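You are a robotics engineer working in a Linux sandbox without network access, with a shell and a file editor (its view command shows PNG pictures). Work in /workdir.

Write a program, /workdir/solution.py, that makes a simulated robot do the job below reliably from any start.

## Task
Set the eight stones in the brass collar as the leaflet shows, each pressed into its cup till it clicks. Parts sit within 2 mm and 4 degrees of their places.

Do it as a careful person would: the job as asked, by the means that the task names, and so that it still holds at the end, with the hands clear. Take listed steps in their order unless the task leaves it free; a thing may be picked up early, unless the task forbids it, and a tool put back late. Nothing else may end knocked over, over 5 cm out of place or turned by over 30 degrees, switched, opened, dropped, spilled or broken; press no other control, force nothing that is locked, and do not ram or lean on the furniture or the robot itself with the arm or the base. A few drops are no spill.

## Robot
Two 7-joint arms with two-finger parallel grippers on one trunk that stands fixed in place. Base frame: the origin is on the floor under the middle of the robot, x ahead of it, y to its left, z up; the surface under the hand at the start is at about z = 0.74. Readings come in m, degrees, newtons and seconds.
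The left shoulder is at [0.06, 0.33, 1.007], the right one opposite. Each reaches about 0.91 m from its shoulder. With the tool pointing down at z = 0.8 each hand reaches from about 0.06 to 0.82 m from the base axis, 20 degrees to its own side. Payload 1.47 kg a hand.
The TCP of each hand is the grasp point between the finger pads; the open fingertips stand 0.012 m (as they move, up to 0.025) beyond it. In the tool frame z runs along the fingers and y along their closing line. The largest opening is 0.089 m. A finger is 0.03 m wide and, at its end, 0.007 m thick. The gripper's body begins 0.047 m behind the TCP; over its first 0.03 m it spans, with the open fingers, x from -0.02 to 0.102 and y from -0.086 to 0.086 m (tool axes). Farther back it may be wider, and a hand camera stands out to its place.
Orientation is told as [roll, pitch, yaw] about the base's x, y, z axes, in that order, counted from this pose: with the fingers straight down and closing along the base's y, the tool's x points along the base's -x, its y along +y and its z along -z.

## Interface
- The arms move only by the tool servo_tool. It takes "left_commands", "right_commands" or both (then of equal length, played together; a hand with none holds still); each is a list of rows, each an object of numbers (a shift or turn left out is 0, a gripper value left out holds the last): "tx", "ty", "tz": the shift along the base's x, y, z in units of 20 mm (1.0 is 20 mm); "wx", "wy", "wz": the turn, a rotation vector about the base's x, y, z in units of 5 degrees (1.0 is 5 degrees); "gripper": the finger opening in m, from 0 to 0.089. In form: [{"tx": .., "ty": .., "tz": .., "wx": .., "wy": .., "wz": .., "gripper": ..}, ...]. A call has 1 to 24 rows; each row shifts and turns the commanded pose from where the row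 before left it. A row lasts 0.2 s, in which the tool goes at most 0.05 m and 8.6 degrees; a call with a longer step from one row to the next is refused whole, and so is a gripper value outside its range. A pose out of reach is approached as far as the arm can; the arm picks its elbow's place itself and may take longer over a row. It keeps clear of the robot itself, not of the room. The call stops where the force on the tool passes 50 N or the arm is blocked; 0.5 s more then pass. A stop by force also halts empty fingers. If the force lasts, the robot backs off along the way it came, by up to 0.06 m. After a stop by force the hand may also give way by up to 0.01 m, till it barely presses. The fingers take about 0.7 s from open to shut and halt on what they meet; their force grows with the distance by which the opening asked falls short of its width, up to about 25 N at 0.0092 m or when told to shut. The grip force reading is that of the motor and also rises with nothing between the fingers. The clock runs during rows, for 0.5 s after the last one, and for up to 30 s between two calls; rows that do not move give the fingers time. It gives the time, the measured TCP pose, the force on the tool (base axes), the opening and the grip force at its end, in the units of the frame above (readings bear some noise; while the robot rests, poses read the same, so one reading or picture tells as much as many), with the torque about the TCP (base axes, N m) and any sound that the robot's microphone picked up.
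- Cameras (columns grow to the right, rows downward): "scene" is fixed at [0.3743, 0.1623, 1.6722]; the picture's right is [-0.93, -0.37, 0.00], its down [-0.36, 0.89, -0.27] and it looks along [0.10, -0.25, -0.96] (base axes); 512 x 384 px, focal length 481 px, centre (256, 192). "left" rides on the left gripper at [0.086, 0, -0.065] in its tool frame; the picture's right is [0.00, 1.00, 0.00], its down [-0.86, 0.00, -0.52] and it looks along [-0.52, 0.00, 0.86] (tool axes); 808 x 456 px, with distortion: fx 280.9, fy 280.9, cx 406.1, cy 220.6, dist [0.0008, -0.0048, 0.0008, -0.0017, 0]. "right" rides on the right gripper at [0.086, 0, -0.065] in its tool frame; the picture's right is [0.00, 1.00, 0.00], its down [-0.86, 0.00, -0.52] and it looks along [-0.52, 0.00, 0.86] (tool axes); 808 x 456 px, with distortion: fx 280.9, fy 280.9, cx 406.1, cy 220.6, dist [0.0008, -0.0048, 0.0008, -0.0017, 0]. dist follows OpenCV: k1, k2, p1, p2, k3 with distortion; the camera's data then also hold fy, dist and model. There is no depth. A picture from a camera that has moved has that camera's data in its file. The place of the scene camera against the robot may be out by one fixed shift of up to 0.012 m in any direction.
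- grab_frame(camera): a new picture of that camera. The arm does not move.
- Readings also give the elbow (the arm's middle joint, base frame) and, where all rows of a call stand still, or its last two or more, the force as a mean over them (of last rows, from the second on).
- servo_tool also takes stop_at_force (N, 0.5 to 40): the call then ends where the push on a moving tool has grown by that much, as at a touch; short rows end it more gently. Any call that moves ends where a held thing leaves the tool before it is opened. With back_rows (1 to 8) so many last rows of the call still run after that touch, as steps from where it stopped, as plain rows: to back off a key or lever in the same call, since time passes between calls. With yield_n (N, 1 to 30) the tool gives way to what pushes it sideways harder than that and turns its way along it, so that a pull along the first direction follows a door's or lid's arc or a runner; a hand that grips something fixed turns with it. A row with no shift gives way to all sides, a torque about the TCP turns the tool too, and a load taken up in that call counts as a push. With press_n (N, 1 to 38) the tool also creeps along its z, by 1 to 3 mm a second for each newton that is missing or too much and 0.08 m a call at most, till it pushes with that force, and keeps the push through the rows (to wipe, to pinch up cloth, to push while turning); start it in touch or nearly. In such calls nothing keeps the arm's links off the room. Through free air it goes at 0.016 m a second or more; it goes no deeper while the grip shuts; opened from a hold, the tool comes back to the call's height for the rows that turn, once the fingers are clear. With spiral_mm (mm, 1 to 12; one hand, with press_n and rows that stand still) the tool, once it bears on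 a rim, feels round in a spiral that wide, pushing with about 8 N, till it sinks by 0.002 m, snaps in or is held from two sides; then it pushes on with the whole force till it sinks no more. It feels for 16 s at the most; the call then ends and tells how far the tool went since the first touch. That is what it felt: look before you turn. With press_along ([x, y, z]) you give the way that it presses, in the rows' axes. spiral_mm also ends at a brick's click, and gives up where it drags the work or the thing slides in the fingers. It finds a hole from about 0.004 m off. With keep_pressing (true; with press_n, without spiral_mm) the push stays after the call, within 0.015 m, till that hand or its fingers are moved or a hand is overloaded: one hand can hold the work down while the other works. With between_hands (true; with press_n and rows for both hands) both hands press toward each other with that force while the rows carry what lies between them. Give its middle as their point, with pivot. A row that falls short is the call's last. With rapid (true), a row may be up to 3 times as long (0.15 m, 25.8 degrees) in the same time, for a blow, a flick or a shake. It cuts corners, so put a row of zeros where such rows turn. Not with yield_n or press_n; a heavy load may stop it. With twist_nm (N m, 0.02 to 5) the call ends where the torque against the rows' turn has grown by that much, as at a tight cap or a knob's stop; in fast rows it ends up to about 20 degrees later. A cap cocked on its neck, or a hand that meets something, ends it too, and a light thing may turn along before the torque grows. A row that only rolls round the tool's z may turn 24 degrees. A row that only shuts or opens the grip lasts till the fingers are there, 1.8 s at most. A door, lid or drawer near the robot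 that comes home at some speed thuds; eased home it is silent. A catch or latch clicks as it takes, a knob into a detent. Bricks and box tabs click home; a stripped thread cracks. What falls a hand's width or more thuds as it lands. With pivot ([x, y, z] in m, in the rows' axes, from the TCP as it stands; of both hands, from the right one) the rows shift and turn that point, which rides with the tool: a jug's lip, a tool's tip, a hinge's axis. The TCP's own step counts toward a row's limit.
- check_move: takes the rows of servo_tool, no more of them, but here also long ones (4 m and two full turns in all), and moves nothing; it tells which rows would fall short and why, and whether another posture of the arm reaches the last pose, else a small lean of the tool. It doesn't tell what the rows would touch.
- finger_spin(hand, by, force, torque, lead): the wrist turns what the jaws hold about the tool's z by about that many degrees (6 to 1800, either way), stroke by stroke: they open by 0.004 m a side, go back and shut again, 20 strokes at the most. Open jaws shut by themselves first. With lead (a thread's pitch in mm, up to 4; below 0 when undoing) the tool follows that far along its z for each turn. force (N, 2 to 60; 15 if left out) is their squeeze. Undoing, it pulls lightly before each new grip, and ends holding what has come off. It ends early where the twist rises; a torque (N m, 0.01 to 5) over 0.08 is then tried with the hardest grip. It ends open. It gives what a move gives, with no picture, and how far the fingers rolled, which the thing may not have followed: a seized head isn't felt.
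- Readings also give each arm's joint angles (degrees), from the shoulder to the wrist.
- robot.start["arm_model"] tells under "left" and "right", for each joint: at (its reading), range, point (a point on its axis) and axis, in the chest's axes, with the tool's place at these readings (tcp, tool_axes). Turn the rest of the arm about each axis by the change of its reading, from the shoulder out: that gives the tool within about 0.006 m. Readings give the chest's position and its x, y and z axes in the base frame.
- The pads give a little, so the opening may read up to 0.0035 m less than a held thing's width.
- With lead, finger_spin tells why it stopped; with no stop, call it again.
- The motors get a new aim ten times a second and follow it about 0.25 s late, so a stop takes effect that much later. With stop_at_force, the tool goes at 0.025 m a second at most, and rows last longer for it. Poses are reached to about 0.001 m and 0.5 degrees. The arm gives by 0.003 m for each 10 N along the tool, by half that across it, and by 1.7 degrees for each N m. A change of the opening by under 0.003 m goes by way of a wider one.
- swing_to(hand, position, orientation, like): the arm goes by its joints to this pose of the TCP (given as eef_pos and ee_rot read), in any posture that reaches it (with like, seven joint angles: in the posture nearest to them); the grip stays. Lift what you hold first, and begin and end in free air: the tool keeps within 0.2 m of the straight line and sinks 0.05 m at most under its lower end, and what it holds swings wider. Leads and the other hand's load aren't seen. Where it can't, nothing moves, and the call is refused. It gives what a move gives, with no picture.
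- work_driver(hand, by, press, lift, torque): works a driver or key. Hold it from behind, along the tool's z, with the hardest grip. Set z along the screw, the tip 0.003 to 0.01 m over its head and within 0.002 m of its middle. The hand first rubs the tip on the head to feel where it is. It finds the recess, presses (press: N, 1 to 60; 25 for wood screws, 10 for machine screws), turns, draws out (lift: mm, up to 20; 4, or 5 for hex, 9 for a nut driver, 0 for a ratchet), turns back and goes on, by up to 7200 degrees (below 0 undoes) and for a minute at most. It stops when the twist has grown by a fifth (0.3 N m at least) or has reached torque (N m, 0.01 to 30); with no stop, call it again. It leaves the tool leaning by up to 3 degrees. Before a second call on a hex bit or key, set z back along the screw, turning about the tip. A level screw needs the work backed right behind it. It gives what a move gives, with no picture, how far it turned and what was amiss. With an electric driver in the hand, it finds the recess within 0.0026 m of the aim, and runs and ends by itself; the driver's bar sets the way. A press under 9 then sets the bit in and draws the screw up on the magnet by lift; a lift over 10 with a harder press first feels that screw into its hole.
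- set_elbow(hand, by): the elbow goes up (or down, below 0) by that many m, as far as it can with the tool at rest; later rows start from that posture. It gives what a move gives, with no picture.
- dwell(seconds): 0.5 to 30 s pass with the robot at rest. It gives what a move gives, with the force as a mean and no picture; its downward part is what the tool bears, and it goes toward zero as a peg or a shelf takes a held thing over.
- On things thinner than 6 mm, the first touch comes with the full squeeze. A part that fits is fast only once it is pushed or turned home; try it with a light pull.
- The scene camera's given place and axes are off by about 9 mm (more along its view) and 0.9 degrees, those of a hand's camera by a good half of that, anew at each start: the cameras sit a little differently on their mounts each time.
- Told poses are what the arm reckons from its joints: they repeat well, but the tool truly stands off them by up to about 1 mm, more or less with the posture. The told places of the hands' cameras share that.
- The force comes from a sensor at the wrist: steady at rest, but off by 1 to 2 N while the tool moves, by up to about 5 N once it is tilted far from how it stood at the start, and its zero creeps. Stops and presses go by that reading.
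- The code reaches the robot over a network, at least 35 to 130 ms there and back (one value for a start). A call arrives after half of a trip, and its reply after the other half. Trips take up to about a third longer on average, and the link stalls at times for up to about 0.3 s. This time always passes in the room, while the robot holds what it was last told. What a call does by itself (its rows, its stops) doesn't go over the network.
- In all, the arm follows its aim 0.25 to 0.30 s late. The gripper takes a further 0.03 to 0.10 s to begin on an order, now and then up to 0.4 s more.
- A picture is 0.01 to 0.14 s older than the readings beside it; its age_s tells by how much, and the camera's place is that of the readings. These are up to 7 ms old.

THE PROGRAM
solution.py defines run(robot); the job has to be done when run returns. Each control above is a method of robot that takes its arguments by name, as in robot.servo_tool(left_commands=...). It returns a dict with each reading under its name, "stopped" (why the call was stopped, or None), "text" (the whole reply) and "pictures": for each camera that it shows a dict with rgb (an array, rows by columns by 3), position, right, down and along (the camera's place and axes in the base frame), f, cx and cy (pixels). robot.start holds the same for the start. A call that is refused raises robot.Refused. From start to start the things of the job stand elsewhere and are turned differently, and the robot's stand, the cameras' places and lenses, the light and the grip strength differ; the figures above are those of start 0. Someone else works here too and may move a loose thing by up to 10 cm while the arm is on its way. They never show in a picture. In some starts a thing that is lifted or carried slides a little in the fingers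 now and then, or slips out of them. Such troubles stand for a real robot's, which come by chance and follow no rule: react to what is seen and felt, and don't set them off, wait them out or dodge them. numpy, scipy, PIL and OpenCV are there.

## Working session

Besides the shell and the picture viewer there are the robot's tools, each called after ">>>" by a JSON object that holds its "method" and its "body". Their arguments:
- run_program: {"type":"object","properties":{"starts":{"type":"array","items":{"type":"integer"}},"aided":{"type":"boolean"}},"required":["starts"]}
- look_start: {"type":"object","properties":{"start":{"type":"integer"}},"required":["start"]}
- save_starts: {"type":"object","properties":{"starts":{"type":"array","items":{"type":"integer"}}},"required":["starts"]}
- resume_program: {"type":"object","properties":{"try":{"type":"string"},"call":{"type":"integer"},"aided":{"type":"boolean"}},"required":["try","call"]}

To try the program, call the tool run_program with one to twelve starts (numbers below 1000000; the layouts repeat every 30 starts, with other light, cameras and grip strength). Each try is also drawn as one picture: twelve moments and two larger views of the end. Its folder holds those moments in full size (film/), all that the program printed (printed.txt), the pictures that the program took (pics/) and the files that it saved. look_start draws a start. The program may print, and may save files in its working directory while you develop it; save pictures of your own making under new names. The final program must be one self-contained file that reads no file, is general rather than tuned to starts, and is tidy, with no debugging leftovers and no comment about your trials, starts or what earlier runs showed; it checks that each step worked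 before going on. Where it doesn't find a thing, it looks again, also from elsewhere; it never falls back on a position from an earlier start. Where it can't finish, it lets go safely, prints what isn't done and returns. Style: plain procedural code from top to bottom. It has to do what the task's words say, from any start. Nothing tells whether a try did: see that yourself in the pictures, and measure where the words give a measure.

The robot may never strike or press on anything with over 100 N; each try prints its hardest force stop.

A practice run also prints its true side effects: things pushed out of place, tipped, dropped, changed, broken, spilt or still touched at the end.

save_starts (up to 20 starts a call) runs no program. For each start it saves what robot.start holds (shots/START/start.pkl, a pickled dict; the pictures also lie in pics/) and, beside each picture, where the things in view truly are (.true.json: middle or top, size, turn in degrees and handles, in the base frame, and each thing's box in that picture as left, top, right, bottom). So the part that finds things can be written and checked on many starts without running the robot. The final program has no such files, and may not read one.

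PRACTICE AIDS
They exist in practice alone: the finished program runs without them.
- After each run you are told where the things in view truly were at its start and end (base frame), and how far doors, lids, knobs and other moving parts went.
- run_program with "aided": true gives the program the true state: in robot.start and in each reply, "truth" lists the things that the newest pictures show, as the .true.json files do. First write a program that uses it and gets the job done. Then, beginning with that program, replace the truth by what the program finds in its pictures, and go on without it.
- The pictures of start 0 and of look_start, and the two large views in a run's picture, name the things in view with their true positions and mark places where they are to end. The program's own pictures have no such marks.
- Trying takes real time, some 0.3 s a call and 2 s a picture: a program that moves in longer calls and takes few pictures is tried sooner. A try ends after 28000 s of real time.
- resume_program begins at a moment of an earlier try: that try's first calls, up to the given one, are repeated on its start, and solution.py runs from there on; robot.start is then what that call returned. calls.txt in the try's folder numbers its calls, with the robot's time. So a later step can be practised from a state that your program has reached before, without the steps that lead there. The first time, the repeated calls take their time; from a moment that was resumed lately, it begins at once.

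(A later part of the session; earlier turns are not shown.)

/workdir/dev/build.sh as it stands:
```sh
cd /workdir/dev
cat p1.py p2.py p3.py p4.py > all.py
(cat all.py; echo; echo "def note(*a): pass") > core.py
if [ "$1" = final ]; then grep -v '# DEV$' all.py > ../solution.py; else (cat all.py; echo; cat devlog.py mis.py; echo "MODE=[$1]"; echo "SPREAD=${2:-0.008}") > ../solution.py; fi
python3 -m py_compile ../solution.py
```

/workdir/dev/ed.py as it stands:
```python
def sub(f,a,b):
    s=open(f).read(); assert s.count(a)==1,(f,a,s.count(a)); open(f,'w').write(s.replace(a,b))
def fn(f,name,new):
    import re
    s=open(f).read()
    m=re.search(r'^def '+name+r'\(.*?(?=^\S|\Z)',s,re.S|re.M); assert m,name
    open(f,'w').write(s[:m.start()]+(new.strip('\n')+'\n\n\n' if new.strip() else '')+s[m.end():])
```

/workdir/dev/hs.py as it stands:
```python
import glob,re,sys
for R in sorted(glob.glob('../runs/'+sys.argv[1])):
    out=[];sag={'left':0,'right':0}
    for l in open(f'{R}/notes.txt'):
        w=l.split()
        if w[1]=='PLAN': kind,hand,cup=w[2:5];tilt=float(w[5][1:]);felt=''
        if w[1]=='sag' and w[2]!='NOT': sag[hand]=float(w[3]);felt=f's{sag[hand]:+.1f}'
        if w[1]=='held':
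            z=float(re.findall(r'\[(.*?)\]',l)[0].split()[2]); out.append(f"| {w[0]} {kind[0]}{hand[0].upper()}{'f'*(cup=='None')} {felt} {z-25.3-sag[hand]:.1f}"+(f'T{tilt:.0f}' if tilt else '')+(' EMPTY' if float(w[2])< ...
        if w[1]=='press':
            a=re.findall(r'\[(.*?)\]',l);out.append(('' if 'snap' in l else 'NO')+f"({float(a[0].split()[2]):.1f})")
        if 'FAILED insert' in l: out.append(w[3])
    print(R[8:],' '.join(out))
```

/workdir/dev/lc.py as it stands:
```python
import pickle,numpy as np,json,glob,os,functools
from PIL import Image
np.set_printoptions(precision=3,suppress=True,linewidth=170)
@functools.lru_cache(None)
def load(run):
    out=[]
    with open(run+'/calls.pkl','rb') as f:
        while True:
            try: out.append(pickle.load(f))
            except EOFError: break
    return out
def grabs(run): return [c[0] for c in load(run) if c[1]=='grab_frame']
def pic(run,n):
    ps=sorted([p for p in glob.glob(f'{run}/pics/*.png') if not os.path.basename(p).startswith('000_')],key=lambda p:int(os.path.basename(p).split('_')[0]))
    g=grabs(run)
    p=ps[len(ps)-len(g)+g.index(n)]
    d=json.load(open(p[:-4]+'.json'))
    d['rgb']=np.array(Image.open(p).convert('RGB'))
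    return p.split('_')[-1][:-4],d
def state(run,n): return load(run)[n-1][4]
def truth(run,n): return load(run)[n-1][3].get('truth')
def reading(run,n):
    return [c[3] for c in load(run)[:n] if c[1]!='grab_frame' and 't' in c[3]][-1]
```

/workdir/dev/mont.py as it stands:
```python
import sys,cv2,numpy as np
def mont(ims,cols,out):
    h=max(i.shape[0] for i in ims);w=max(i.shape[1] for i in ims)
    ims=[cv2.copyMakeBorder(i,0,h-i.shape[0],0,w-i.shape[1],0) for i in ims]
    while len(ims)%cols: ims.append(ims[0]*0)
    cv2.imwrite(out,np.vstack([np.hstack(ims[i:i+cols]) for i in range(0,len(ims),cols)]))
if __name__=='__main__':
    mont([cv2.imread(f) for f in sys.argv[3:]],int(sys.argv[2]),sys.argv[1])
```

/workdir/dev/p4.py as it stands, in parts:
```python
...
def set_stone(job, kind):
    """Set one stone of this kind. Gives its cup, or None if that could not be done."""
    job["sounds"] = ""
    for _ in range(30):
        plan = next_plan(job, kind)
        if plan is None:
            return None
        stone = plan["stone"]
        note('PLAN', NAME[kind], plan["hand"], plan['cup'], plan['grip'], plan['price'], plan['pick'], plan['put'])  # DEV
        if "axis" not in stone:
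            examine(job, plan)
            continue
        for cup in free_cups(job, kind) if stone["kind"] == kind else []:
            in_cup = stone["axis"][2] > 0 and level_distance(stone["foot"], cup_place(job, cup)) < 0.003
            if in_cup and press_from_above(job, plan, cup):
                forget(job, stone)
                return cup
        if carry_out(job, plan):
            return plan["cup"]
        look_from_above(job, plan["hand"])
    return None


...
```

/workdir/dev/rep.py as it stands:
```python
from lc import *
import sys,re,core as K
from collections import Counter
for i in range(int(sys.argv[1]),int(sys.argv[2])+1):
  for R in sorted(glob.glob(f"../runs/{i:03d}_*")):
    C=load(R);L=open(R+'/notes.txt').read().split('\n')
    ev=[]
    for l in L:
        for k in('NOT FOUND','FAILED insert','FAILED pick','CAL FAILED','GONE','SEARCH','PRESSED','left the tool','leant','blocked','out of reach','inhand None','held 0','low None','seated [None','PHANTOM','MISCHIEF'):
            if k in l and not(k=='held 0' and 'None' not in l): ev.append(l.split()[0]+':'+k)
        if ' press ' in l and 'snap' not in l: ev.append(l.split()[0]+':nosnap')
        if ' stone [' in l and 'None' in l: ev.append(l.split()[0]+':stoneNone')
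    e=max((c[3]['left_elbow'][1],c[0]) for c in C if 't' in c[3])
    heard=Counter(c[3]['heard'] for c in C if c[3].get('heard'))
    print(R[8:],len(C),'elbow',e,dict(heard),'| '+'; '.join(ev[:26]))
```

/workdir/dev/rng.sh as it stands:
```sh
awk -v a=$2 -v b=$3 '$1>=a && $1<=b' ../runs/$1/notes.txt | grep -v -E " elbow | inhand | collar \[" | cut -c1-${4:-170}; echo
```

>>> {"method": "run_program", "body": {"starts": [60,61,62,63,64,65,66,67,68,69,70,71]}}

```text
start 60: the program ran to its end; ended at 423 s after 355 calls; force stops 0; side effects: none; picture: runs/021_start60/film.png
truly, at the start (base frame, m): brass collar middle [0.459, -0.058, 0.743], turned 140.0 degrees; red carnelian stone middle [0.656, -0.179, 0.748], turned -137.0 degrees; teal turquoise stone middle [0.639, -0.01, 0.747], turned -60.0 degrees; teal turquoise stone middle [0.479, -0.248, 0.747], turned 101.0 degrees; purple amethyst stone middle [0.424, -0.216, 0.747], turned -45.0 degrees; purple amethyst stone middle [0.58, 0.259, 0.747], turned -20.0 degrees; green malachite stone middle [0.595, 0.163, 0.746], turned -41.0 degrees; green malachite stone middle [0.352, 0.154, 0.746], turned -17.0 degrees; blue lapis stone middle [0.664, 0.063, 0.747], turned -114.0 degrees; chipped bead middle [0.5, -0.52, 0.758], turned -90.0 degrees; leaflet middle [0.826, -0.058, 0.873], turned -98.0 degrees; bead board middle [0.5, -0.57, 0.75], turned -90.0 degrees; ring mandrel middle [0.9, -0.35, 0.826], turned -90.0 degrees
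truly, at the end (base frame, m): brass collar middle [0.459, -0.058, 0.743], turned 139.0 degrees; red carnelian stone middle [0.493, -0.019, 0.75], turned -146.0 degrees; teal turquoise stone middle [0.465, -0.003, 0.749], turned -55.0 degrees; teal turquoise stone middle [0.513, -0.044, 0.749], turned 106.0 degrees; purple amethyst stone middle [0.522, -0.071, 0.749], turned -60.0 degrees; purple amethyst stone middle [0.437, 0.002, 0.749], turned -89.0 degrees; green malachite stone middle [0.522, -0.095, 0.749], turned -32.0 degrees; green malachite stone middle [0.413, -0.001, 0.749], turned -29.0 degrees; blue lapis stone middle [0.514, 0.006, 0.749], turned -110.0 degrees
All eight stones have clicked into their cups.

start 61: the program ran to its end; ended at 601 s after 466 calls; force stops 0; side effects: none; picture: runs/021_start61/film.png
truly, at the start (base frame, m): brass collar middle [0.618, 0.08, 0.743], turned 87.0 degrees; red carnelian stone middle [0.731, -0.061, 0.748], turned 89.0 degrees; teal turquoise stone middle [0.78, 0.223, 0.747], turned 3.0 degrees; teal turquoise stone middle [0.527, -0.106, 0.747], turned 24.0 degrees; purple amethyst stone middle [0.731, -0.291, 0.747], turned -18.0 degrees; purple amethyst stone middle [0.538, 0.239, 0.747], turned -13.0 degrees; green malachite stone middle [0.463, 0.11, 0.746], turned -167.0 degrees; green malachite stone middle [0.532, -0.151, 0.746], turned 154.0 degrees; blue lapis stone middle [0.647, 0.239, 0.747], turned -115.0 degrees
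truly, at the end (base frame, m): brass collar middle [0.619, 0.08, 0.743], turned 87.0 degrees; red carnelian stone middle [0.671, 0.077, 0.75], turned 80.0 degrees; teal turquoise stone middle [0.667, 0.109, 0.749], turned -72.0 degrees; teal turquoise stone middle [0.663, 0.046, 0.749], turned 27.0 degrees; purple amethyst stone middle [0.653, 0.134, 0.749], turned 90.0 degrees; purple amethyst stone middle [0.647, 0.022, 0.749], turned -62.0 degrees; green malachite stone middle [0.629, 0.007, 0.749], turned -168.0 degrees; green malachite stone middle [0.636, 0.151, 0.749], turned 62.0 degrees; blue lapis stone middle [0.703, 0.075, 0.749], turned -170.0 degrees
All eight stones have clicked into their cups.

start 62: the program ran to its end; ended at 508 s after 398 calls; force stops 0; side effects: none; picture: runs/021_start62/film.png
truly, at the start (base frame, m): brass collar middle [0.585, -0.03, 0.743], turned 175.0 degrees; red carnelian stone middle [0.422, -0.055, 0.748], turned 120.0 degrees; teal turquoise stone middle [0.577, 0.276, 0.747], turned -96.0 degrees; teal turquoise stone middle [0.416, 0.014, 0.747], turned -109.0 degrees; purple amethyst stone middle [0.73, -0.151, 0.747], turned 135.0 degrees; purple amethyst stone middle [0.551, 0.234, 0.747], turned 133.0 degrees; green malachite stone middle [0.478, 0.256, 0.746], turned -88.0 degrees; green malachite stone middle [0.528, -0.235, 0.746], turned -159.0 degrees; blue lapis stone middle [0.405, 0.131, 0.747], turned -55.0 degrees
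truly, at the end (base frame, m): brass collar middle [0.588, -0.03, 0.743], turned 174.0 degrees; red carnelian stone middle [0.593, 0.022, 0.75], turned 119.0 degrees; teal turquoise stone middle [0.561, 0.019, 0.749], turned -147.0 degrees; teal turquoise stone middle [0.624, 0.012, 0.749], turned -110.0 degrees; purple amethyst stone middle [0.646, -0.005, 0.749], turned 16.0 degrees; purple amethyst stone middle [0.535, 0.007, 0.749], turned 101.0 degrees; green malachite stone middle [0.66, -0.024, 0.749], turned -28.0 degrees; green malachite stone middle [0.518, -0.009, 0.749], turned 149.0 degrees; blue lapis stone middle [0.596, 0.053, 0.749], turned -20.0 degrees
All eight stones have clicked into their cups.

start 63: the program ran to its end; ended at 439 s after 364 calls; force stops 0; side effects: none; picture: runs/021_start63/film.png
truly, at the start (base frame, m): brass collar middle [0.443, -0.069, 0.743], turned -151.0 degrees; red carnelian stone middle [0.331, -0.4, 0.748], turned 39.0 degrees; teal turquoise stone middle [0.695, 0.294, 0.747], turned 34.0 degrees; teal turquoise stone middle [0.528, -0.256, 0.747], turned 165.0 degrees; purple amethyst stone middle [0.603, -0.118, 0.747], turned -79.0 degrees; purple amethyst stone middle [0.463, 0.119, 0.747], turned -19.0 degrees; green malachite stone middle [0.607, -0.05, 0.746], turned 66.0 degrees; green malachite stone middle [0.511, -0.31, 0.746], turned -99.0 degrees; blue lapis stone middle [0.321, 0.096, 0.747], turned -69.0 degrees; leaflet middle [0.752, -0.012, 0.873], turned -95.0 degrees
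truly, at the end (base frame, m): brass collar middle [0.443, -0.067, 0.743], turned -151.0 degrees; red carnelian stone middle [0.417, -0.022, 0.75], turned 91.0 degrees; teal turquoise stone middle [0.448, -0.012, 0.749], turned -4.0 degrees; teal turquoise stone middle [0.393, -0.043, 0.749], turned 98.0 degrees; purple amethyst stone middle [0.476, -0.013, 0.749], turned -58.0 degrees; purple amethyst stone middle [0.379, -0.068, 0.749], turned -3.0 degrees; green malachite stone middle [0.374, -0.091, 0.749], turned 114.0 degrees; green malachite stone middle [0.499, -0.021, 0.749], turned -66.0 degrees; blue lapis stone middle [0.402, 0.006, 0.749], turned 14.0 degrees
All eight stones have clicked into their cups.

start 64: the program ran to its end; ended at 486 s after 414 calls; force stops 0; side effects: none; picture: runs/021_start64/film.png
truly, at the start (base frame, m): brass collar middle [0.407, 0.092, 0.743], turned -97.0 degrees; red carnelian stone middle [0.599, -0.172, 0.748], turned -109.0 degrees; teal turquoise stone middle [0.46, -0.12, 0.747], turned -99.0 degrees; teal turquoise stone middle [0.548, -0.093, 0.747], turned -133.0 degrees; purple amethyst stone middle [0.445, -0.175, 0.747], turned -74.0 degrees; purple amethyst stone middle [0.622, 0.082, 0.747], turned -155.0 degrees; green malachite stone middle [0.579, 0.183, 0.746], turned -90.0 degrees; green malachite stone middle [0.34, -0.051, 0.746], turned -178.0 degrees; blue lapis stone middle [0.618, -0.003, 0.747], turned 148.0 degrees; leaflet middle [0.771, -0.045, 0.873], turned -96.0 degrees
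truly, at the end (base frame, m): brass collar middle [0.406, 0.093, 0.743], turned -97.0 degrees; red carnelian stone middle [0.355, 0.099, 0.75], turned -103.0 degrees; teal turquoise stone middle [0.365, 0.13, 0.749], turned -154.0 degrees; teal turquoise stone middle [0.357, 0.067, 0.749], turned -162.0 degrees; purple amethyst stone middle [0.368, 0.041, 0.749], turned -88.0 degrees; purple amethyst stone middle [0.382, 0.152, 0.749], turned 61.0 degrees; green malachite stone middle [0.402, 0.165, 0.749], turned -97.0 degrees; green malachite stone middle [0.384, 0.023, 0.749], turned -87.0 degrees; blue lapis stone middle [0.323, 0.104, 0.749], turned 139.0 degrees
All eight stones have clicked into their cups.

start 65: the program ran to its end; ended at 457 s after 362 calls; force stops 0; side effects: none; picture: runs/021_start65/film.png
truly, at the start (base frame, m): brass collar middle [0.498, -0.06, 0.743], turned -91.0 degrees; red carnelian stone middle [0.519, -0.21, 0.748], turned 80.0 degrees; teal turquoise stone middle [0.496, 0.059, 0.747], turned -155.0 degrees; teal turquoise stone middle [0.679, -0.158, 0.747], turned -99.0 degrees; purple amethyst stone middle [0.601, -0.209, 0.747], turned 59.0 degrees; purple amethyst stone middle [0.371, 0.248, 0.747], turned 41.0 degrees; green malachite stone middle [0.33, -0.051, 0.746], turned -110.0 degrees; green malachite stone middle [0.717, -0.246, 0.746], turned -42.0 degrees; blue lapis stone middle [0.464, 0.126, 0.747], turned -163.0 degrees; leaflet middle [0.773, 0.145, 0.873], turned -75.0 degrees
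truly, at the end (base frame, m): brass collar middle [0.498, -0.059, 0.743], turned -91.0 degrees; red carnelian stone middle [0.446, -0.058, 0.75], turned 97.0 degrees; teal turquoise stone middle [0.453, -0.026, 0.749], turned 180.0 degrees; teal turquoise stone middle [0.452, -0.089, 0.749], turned -137.0 degrees; purple amethyst stone middle [0.466, -0.114, 0.749], turned 59.0 degrees; purple amethyst stone middle [0.468, -0.002, 0.749], turned 41.0 degrees; green malachite stone middle [0.486, 0.013, 0.749], turned -92.0 degrees; green malachite stone middle [0.484, -0.13, 0.749], turned -27.0 degrees; blue lapis stone middle [0.414, -0.057, 0.749], turned 158.0 degrees; leaflet middle [0.773, 0.145, 0.873], turned -75.0 degrees
All eight stones have clicked into their cups.

start 66: the program ran to its end; ended at 575 s after 443 calls; force stops 0; side effects: none; picture: runs/021_start66/film.png
truly, at the start (base frame, m): brass collar middle [0.614, 0.147, 0.743], turned -10.0 degrees; red carnelian stone middle [0.513, -0.147, 0.748], turned -8.0 degrees; teal turquoise stone middle [0.592, 0.336, 0.747], turned 74.0 degrees; teal turquoise stone middle [0.674, -0.079, 0.747], turned 32.0 degrees; purple amethyst stone middle [0.627, -0.105, 0.747], turned -33.0 degrees; purple amethyst stone middle [0.649, 0.388, 0.747], turned 168.0 degrees; green malachite stone middle [0.65, 0.01, 0.746], turned -65.0 degrees; green malachite stone middle [0.577, -0.204, 0.746], turned -16.0 degrees; blue lapis stone middle [0.482, 0.257, 0.747], turned -133.0 degrees; chipped bead middle [0.6, -0.42, 0.758], turned -90.0 degrees
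truly, at the end (base frame, m): brass collar middle [0.615, 0.148, 0.743], turned -11.0 degrees; red carnelian stone middle [0.605, 0.097, 0.75], turned 5.0 degrees; teal turquoise stone middle [0.637, 0.097, 0.749], turned 13.0 degrees; teal turquoise stone middle [0.575, 0.109, 0.749], turned 52.0 degrees; purple amethyst stone middle [0.554, 0.128, 0.749], turned -25.0 degrees; purple amethyst stone middle [0.664, 0.107, 0.749], turned 115.0 degrees; green malachite stone middle [0.683, 0.121, 0.749], turned -56.0 degrees; green malachite stone middle [0.542, 0.148, 0.749], turned 146.0 degrees; blue lapis stone middle [0.599, 0.066, 0.749], turned -123.0 degrees; chipped bead middle [0.6, -0.42, 0.758], turned -90.0 degrees
All eight stones have clicked into their cups.

start 67: the program ran to its end; ended at 436 s after 354 calls; force stops 0; side effects: none; picture: runs/021_start67/film.png
truly, at the start (base frame, m): brass collar middle [0.612, -0.065, 0.743], turned 178.0 degrees; red carnelian stone middle [0.72, -0.329, 0.748], turned 132.0 degrees; teal turquoise stone middle [0.414, 0.058, 0.747], turned -133.0 degrees; teal turquoise stone middle [0.433, -0.166, 0.747], turned -131.0 degrees; purple amethyst stone middle [0.52, -0.315, 0.747], turned 149.0 degrees; purple amethyst stone middle [0.404, 0.112, 0.747], turned 10.0 degrees; green malachite stone middle [0.65, 0.093, 0.746], turned 147.0 degrees; green malachite stone middle [0.487, -0.157, 0.746], turned 155.0 degrees; blue lapis stone middle [0.477, 0.053, 0.747], turned -140.0 degrees
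truly, at the end (base frame, m): brass collar middle [0.611, -0.065, 0.743], turned 178.0 degrees; red carnelian stone middle [0.613, -0.014, 0.75], turned 159.0 degrees; teal turquoise stone middle [0.645, -0.021, 0.749], turned -135.0 degrees; teal turquoise stone middle [0.582, -0.018, 0.749], turned -86.0 degrees; purple amethyst stone middle [0.668, -0.036, 0.749], turned -178.0 degrees; purple amethyst stone middle [0.557, -0.032, 0.749], turned 3.0 degrees; green malachite stone middle [0.54, -0.049, 0.749], turned 130.0 degrees; green malachite stone middle [0.684, -0.055, 0.749], turned 148.0 degrees; blue lapis stone middle [0.614, 0.018, 0.749], turned 165.0 degrees
All eight stones have clicked into their cups.

start 68: the program ran to its end; ended at 426 s after 363 calls; force stops 0; side effects: none; picture: runs/021_start68/film.png
truly, at the start (base frame, m): brass collar middle [0.496, -0.038, 0.743], turned 88.0 degrees; red carnelian stone middle [0.518, -0.295, 0.748], turned 113.0 degrees; teal turquoise stone middle [0.664, 0.202, 0.747], turned 22.0 degrees; teal turquoise stone middle [0.475, -0.196, 0.747], turned -33.0 degrees; purple amethyst stone middle [0.566, -0.173, 0.747], turned -7.0 degrees; purple amethyst stone middle [0.565, 0.11, 0.747], turned 0.0 degrees; green malachite stone middle [0.535, 0.177, 0.746], turned 150.0 degrees; green malachite stone middle [0.686, -0.107, 0.746], turned 93.0 degrees; blue lapis stone middle [0.447, 0.148, 0.747], turned -166.0 degrees; leaflet middle [0.835, -0.064, 0.873], turned -90.0 degrees; chipped bead middle [0.55, -0.52, 0.758], turned -90.0 degrees; bead board middle [0.55, -0.57, 0.75], turned -90.0 degrees
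truly, at the end (base frame, m): brass collar middle [0.496, -0.038, 0.743], turned 88.0 degrees; red carnelian stone middle [0.548, -0.041, 0.75], turned 136.0 degrees; teal turquoise stone middle [0.541, -0.072, 0.749], turned -6.0 degrees; teal turquoise stone middle [0.543, -0.009, 0.749], turned -53.0 degrees; purple amethyst stone middle [0.525, -0.096, 0.749], turned -75.0 degrees; purple amethyst stone middle [0.53, 0.016, 0.749], turned 71.0 degrees; green malachite stone middle [0.507, -0.111, 0.749], turned 123.0 degrees; green malachite stone middle [0.512, 0.033, 0.749], turned 94.0 degrees; blue lapis stone middle [0.58, -0.042, 0.749], turned 154.0 degrees
All eight stones have clicked into their cups.

start 69: the program ran to its end; ended at 527 s after 407 calls; force stops 0; side effects: none; picture: runs/021_start69/film.png
truly, at the start (base frame, m): brass collar middle [0.62, 0.007, 0.743], turned -8.0 degrees; red carnelian stone middle [0.603, -0.167, 0.748], turned -112.0 degrees; teal turquoise stone middle [0.74, 0.399, 0.747], turned -4.0 degrees; teal turquoise stone middle [0.762, 0.029, 0.747], turned 2.0 degrees; purple amethyst stone middle [0.461, 0.054, 0.747], turned 159.0 degrees; purple amethyst stone middle [0.692, 0.269, 0.747], turned -176.0 degrees; green malachite stone middle [0.615, 0.311, 0.746], turned 170.0 degrees; green malachite stone middle [0.491, -0.159, 0.746], turned 67.0 degrees; blue lapis stone middle [0.515, 0.146, 0.747], turned -3.0 degrees
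truly, at the end (base frame, m): brass collar middle [0.62, 0.006, 0.743], turned -8.0 degrees; red carnelian stone middle [0.613, -0.045, 0.75], turned -105.0 degrees; teal turquoise stone middle [0.583, -0.035, 0.749], turned 73.0 degrees; teal turquoise stone middle [0.645, -0.043, 0.749], turned 47.0 degrees; purple amethyst stone middle [0.56, -0.017, 0.749], turned 150.0 degrees; purple amethyst stone middle [0.671, -0.032, 0.749], turned 126.0 degrees; green malachite stone middle [0.547, 0.003, 0.749], turned -162.0 degrees; green malachite stone middle [0.689, -0.016, 0.749], turned 3.0 degrees; blue lapis stone middle [0.609, -0.077, 0.749], turned 22.0 degrees; chipped bead middle [0.6, -0.47, 0.758], turned -90.0 degrees
All eight stones have clicked into their cups.

start 70: the program ran to its end; ended at 467 s after 358 calls; force stops 0; side effects: none; picture: runs/021_start70/film.png
truly, at the start (base frame, m): brass collar middle [0.58, 0.001, 0.743], turned -7.0 degrees; red carnelian stone middle [0.691, -0.268, 0.748], turned -22.0 degrees; teal turquoise stone middle [0.705, 0.152, 0.747], turned 113.0 degrees; teal turquoise stone middle [0.556, -0.162, 0.747], turned -68.0 degrees; purple amethyst stone middle [0.437, 0.056, 0.747], turned 8.0 degrees; purple amethyst stone middle [0.492, 0.216, 0.747], turned 99.0 degrees; green malachite stone middle [0.696, 0.309, 0.746], turned -56.0 degrees; green malachite stone middle [0.765, -0.179, 0.746], turned -178.0 degrees; blue lapis stone middle [0.518, 0.276, 0.747], turned -27.0 degrees
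truly, at the end (base frame, m): brass collar middle [0.582, 0.001, 0.743], turned -6.0 degrees; red carnelian stone middle [0.576, -0.05, 0.75], turned -1.0 degrees; teal turquoise stone middle [0.608, -0.047, 0.749], turned 103.0 degrees; teal turquoise stone middle [0.545, -0.041, 0.749], turned -44.0 degrees; purple amethyst stone middle [0.634, -0.036, 0.749], turned 0.0 degrees; purple amethyst stone middle [0.523, -0.023, 0.749], turned -177.0 degrees; green malachite stone middle [0.509, -0.004, 0.749], turned -147.0 degrees; green malachite stone middle [0.651, -0.02, 0.749], turned -133.0 degrees; blue lapis stone middle [0.572, -0.082, 0.749], turned -17.0 degrees
All eight stones have clicked into their cups.

start 71: the program ran to its end; ended at 504 s after 399 calls; force stops 0; side effects: none; picture: runs/021_start71/film.png
truly, at the start (base frame, m): brass collar middle [0.57, -0.013, 0.743], turned 0.0 degrees; red carnelian stone middle [0.643, -0.211, 0.748], turned -127.0 degrees; teal turquoise stone middle [0.632, 0.146, 0.747], turned 82.0 degrees; teal turquoise stone middle [0.352, -0.365, 0.747], turned 123.0 degrees; purple amethyst stone middle [0.512, -0.199, 0.747], turned 179.0 degrees; purple amethyst stone middle [0.511, 0.244, 0.747], turned -130.0 degrees; green malachite stone middle [0.479, 0.2, 0.746], turned 75.0 degrees; green malachite stone middle [0.398, -0.251, 0.746], turned -127.0 degrees; blue lapis stone middle [0.587, 0.128, 0.747], turned -118.0 degrees
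truly, at the end (base frame, m): brass collar middle [0.571, -0.012, 0.743], turned 0.0 degrees; red carnelian stone middle [0.571, -0.063, 0.75], turned -114.0 degrees; teal turquoise stone middle [0.603, -0.057, 0.749], turned 53.0 degrees; teal turquoise stone middle [0.54, -0.057, 0.749], turned -159.0 degrees; purple amethyst stone middle [0.515, -0.043, 0.749], turned -159.0 degrees; purple amethyst stone middle [0.627, -0.042, 0.749], turned -156.0 degrees; green malachite stone middle [0.643, -0.024, 0.749], turned 73.0 degrees; green malachite stone middle [0.499, -0.025, 0.749], turned -116.0 degrees; blue lapis stone middle [0.572, -0.095, 0.749], turned -86.0 degrees
All eight stones have clicked into their cups.
```

```bash
cd /workdir/dev; python3 rep.py 21 21; python3 hs.py '021_start6[1469]'; python3 hs.py 021_start71
```

```text
021_start60 355 elbow (0.3671, 246) {'snap': 8} | 
021_start61 466 elbow (0.3799, 1) {'snap': 8} | 229:FAILED pick
021_start62 398 elbow (0.378, 1) {'snap': 8} | 
021_start63 364 elbow (0.3852, 188) {'snap': 8} | 197:GONE
021_start64 414 elbow (0.3731, 9) {'snap': 8} | 220:left the tool; 220:FAILED insert
021_start65 362 elbow (0.445, 6) {'snap': 8} | 
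021_start66 443 elbow (0.342, 10) {'snap': 8} | 250:FAILED pick; 359:NOT FOUND
021_start67 354 elbow (0.3561, 8) {'snap': 8} | 
021_start68 363 elbow (0.3541, 5) {'snap': 8} | 239:GONE
021_start69 407 elbow (0.3761, 142) {'snap': 8} | 378:nosnap; 379:nosnap; 380:nosnap; 384:FAILED insert; 401:PRESSED
021_start70 358 elbow (0.374, 8) {'snap': 8} | 
021_start71 399 elbow (0.3629, 1) {'snap': 8} | 124:GONE; 129:SEARCH; 133:SEARCH; 175:nosnap; 176:nosnap; 177:nosnap; 181:FAILED insert; 199:PRESSED
021_start61 | 51 rRf s-0.0 4.3T12 | 85 rL s+0.1 4.7 (0.6) | 123 tL s+0.1 5.0 (-0.0) | 163 tLf s+0.2 5.1T-22 | 199 tL s-0.3 4.7 (0.6) | 254 pL  5.1 (0.1) | 296 pRf s+0.1 2.9 | 329 pL s-0.2 4.9 (0.8) | 369 gL s-0.2 4.5 (0.1) | 403 gL s-0.3 5.5T8 (0.5) | 443 bL s-0.3 4.9 (0.2)
021_start64 | 54 rR s+0.6 4.8 (0.3) | 94 tR s+0.7 4.7 (0.3) | 132 tR s+0.6 4.6 (0.3) | 174 pR s+0.4 5.0 (-0.3) | 217 pL s+0.4 4.4 missed | 245 pLf  6.6 | 276 pL s+0.4 4.4 (0.6) | 312 gL s+0.2 4.8 (0.1) | 350 gL s+0.4 4.7 (0.2) | 392 bL s+0.3 5.0 (0.0)
021_start66 | 56 rR s-0.1 5.0 (-0.1) | 92 tR s-0.0 4.3 (0.2) | 136 tL s+0.1 4.6 (0.5) | 177 pL s+0.1 4.8 (0.0) | 216 pR s-0.2 6.0T-8 (-0.2) | 273 gL  4.5 (0.1) | 312 gRf s-0.0 2.6 | 348 gLf s-0.2 2.4 | 378 gL s-0.3 4.8 (0.6) | 418 bL s-0.2 4.9 (0.9)
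021_start69 | 52 rR s-0.5 4.7 (0.5) | 94 tL s-0.2 5.0 (-0.1) | 129 tLf s-0.4 5.0T22 | 165 tR s-0.4 4.8 (0.5) | 203 pR s-0.2 4.9 (0.1) | 242 pL s-0.4 5.6T8 (0.0) | 283 gL s-0.6 5.7 (0.2) | 325 gR s-0.4 5.7T-8 (-0.3) | 368 bL s-0.5 4.7 NO(-0.5) NO(-0.5) NO(-0.5) missed
021_start71 | 52 rR s-1.4 5.2 (0.8) | 94 tL s-0.2 4.7 (0.4) | 161 tR s-0.6 4.8 NO(-1.5) NO(-1.6) NO(-1.6) missed | 221 pR s-1.0 4.4 (-0.1) | 259 pL s-0.1 5.0 (0.0) | 298 gL s-0.1 4.8 (0.3) | 338 gR s-1.0 4.8 (-0.3) | 377 bL s-0.1 5.0 (0.2)
```

```bash
cd /workdir/dev; sh rng.sh 021_start69 355 410 | cut -c1-130;  sh rng.sh 021_start71 155 202 | cut -c1-130; sh rng.sh 021_start61 215 260 | cut -c1-130; sh rng.sh 021_start66 236 275 | cut -c1-130; rm -f a.png; python3 - <<'E'
from lc import *
import cv2
from mont import mont
ims=[]
for R,ns in(('021_start69',(368,385)),('021_start71',(161,182))):
    R='../runs/'+R
    g=[n for n in grabs(R) if ns[0]<=n<=ns[1]+16]
    print(g)
    for n in g[:3]+g[-1:]:
        h,d=pic(R,n); ims.append(cv2.resize(np.clip(d['rgb'][170:330,330:490,::-1]*1.6,0,255).astype(np.uint8),None,fx=2.2,fy=2.2,interpolation=cv2.INTER_CUBIC))
mont(ims,4,'a.png')
E
```

```text
358 lie [[[0. 0. 1.0] 0.401 -0.495 0.151] [[-0. -0. -1.0] 0.421 -3.5 0.769]] 0.958
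358 PLAN blue left 7 [0. 0. 0.005 0.] 0.411 [0.515 0.147 0.77 50.1 0.] [0.61 -0.076 0.772 74.6 0.]
362 low [0.464 -0.132 0.] 0.284 0.975
363    ! servo_tool [stopped in row 9 (left hand): the force on the tool changed by as much as was asked; the commanded pose now l
363 sag left -0.511 0. [0.3 -0.1 -0.3]
368 held 0.02 [0.391 -0.683 29.5] [-0.013 0.01 0.] 0.248 0.917
378 press 0.003  [0.48 -0.192 -0.486] [-1.4 1.0 4.5]
379 press 0.006  [0.68 -0.292 -0.486] [-3.6 2.7 9.0]
380 press 0.009  [0.98 -0.492 -0.486] [-3.9 3.0 12.3]
384 FAILED insert missed
388 PLAN blue left None [0. 0. 0.007 2.0] 5.0 [0.611 -0.075 0.772 80.7 0.] [0.48 -0.04 0.772 30.6 0.]
397 lie [[[0. 0. 1.0] 0.562 3.3 0.562] [[-0. -0. -1.0] 0.582 0.257 0.582]] 0.928
397 PLAN blue left None [0. 0. 0.005 1.0] 4.0 [0.61 -0.076 0.773 74.5 0.] [0.48 -0.04 0.77 30.6 0.]
400    ! servo_tool [heard: snap stopped in row 15 (left hand): the force on the tool changed by as much as was asked; the command
401 PRESSED FROM ABOVE snap
404 seated [[0 0.434 0.694 0.892] [2 0.583 0.874 0.858] [1 0.38 0.49 0.875] [4 0.988 0.781 0.883] [3 0.439 0.534 0.925] [6 0.928 0

161 held 0.022 [0.402 0.58 29.5] [0.159 0.204 0.] 0.282 0.9
175 press 0.003  [-0.045 0.305 -1.5] [-0.4 -0.5 1.7]
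176 press 0.006  [0.255 0.405 -1.6] [-3.1 -2.1 8.3]
177 press 0.009  [0.355 0.405 -1.6] [-5.3 -2.4 13.0]
181 FAILED insert missed
185 PLAN teal right None [0. 0. 0.007 2.0] 4.5 [0.541 -0.059 0.772 -12.6 0.] [0.56 0.02 0.772 -34.0 0.]
195 lie [[[0. 0. 1.0] 0.516 3.4 0.516] [[-0. -0. -1.0] 0.578 0.041 0.578]] 0.933
195 PLAN teal right None [0. 0. 0.005 1.0] 3.4 [0.539 -0.058 0.774 -21.4 0.] [0.56 0.02 0.77 -34.0 0.]
198    ! servo_tool [heard: snap stopped in row 15 (right hand): the force on the tool changed by as much as was asked; the comman
199 PRESSED FROM ABOVE snap
199 PLAN purple right 4 [0. 0. 0.005 0.] 0.144 [0.512 -0.2 0.77 -53.0 0.] [0.515 -0.044 0.772 -30.8 0.]

215 seated [[1 0.199 0.625 0.933]]
215 PLAN purple left 4 [0. 0. 0.005 0.] 0.133 [0.536 0.24 0.77 58.3 0.] [0.647 0.024 0.772 56.4 0.]
225 lie [[[0. 0. 1.0] 0.131 -0.355 -0.134] [[-0. -0. -1.0] 0.16 -3.0 0.465]] 0.978
225 PLAN purple left 4 [0. 0. 0.005 0.] 0.133 [0.537 0.24 0.77 58.3 0.] [0.647 0.024 0.772 56.4 0.]
229 low [5.1 3.6 0.] 0.984 0.
229 FAILED pick
234 PLAN purple left 4 [0. 0. 0.005 0.] 0.33 [0.553 0.171 0.77 93.1 0.] [0.647 0.025 0.772 53.5 0.]
244 lie [[[0. 0. 1.0] 0.169 -0.298 0.198] [[-0. -0. -1.0] 0.183 -3.0 0.486]] 0.939
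244 PLAN purple left 4 [0. 0. 0.005 0.] 0.332 [0.552 0.17 0.77 93.0 0.] [0.647 0.025 0.772 53.5 0.]
248 low [0.107 0.198 0.] 0.461 1.0
254 held 0.018 [0.257 1.1 30.1] [-0.079 2.2 0.] 0.372 1.0

246 lie [[[0. 0. 1.0] 0.438 -0.454 0.184] [[-0. -0. -1.0] 0.438 -2.4 0.682]] 0.994
246 PLAN green left 5 [0. 0.007 0.005 0.5] 0.597 [0.656 0.015 0.77 43.5 0.] [0.687 0.128 0.772 50.5 0.]
250 low [5.0 3.4 0.] 1.0 0.
250 FAILED pick
255 PLAN green left 5 [0. 0.007 0.005 0.5] 0.693 [0.681 0.066 0.77 45.4 0.] [0.689 0.126 0.772 50.5 0.]
264 lie [[[0. 0. 1.0] 0.51 -0.322 0.542] [[-0. -0. -1.0] 0.484 -2.3 0.713]] 0.997
264 PLAN green left 5 [0. 0.007 0.005 0.5] 0.702 [0.681 0.067 0.77 42.5 0.] [0.689 0.126 0.772 50.5 0.]
268 low [-0.839 -0.065 0.] 0.535 1.0
273 held 0.014 [6.6 -0.765 29.9] [0.358 -0.63 0.] 0.771 0.942

[368, 373, 376, 388, 391, 394, 397]
[161, 167, 170, 185, 188, 192, 195]
```

View /workdir/dev/a.png

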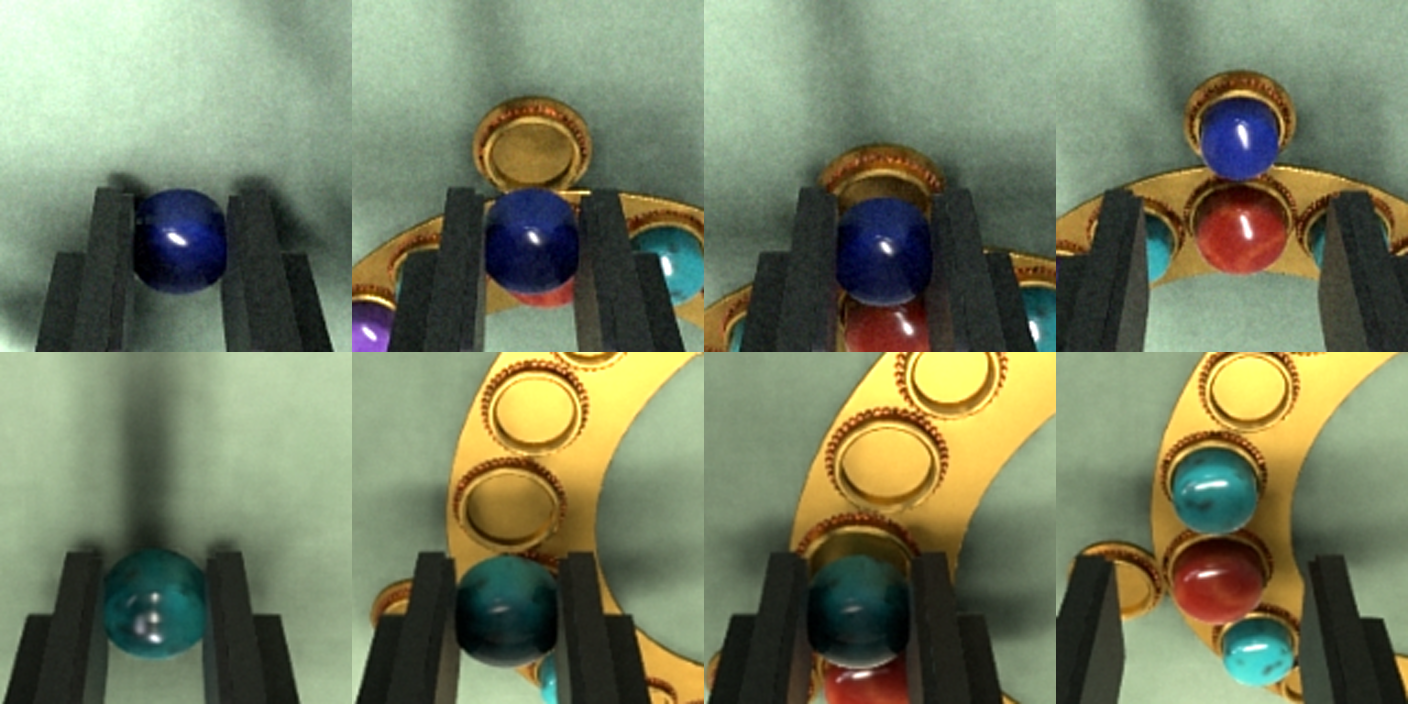

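```bash
cd /workdir/dev; python3 - <<'E'
from ed import sub
sub('p4.py','in_cup = stone["axis"][2] > 0 and','in_cup = stone["axis"][2] != 0 and')
E
sh build.sh
```

```text
(no output)
```

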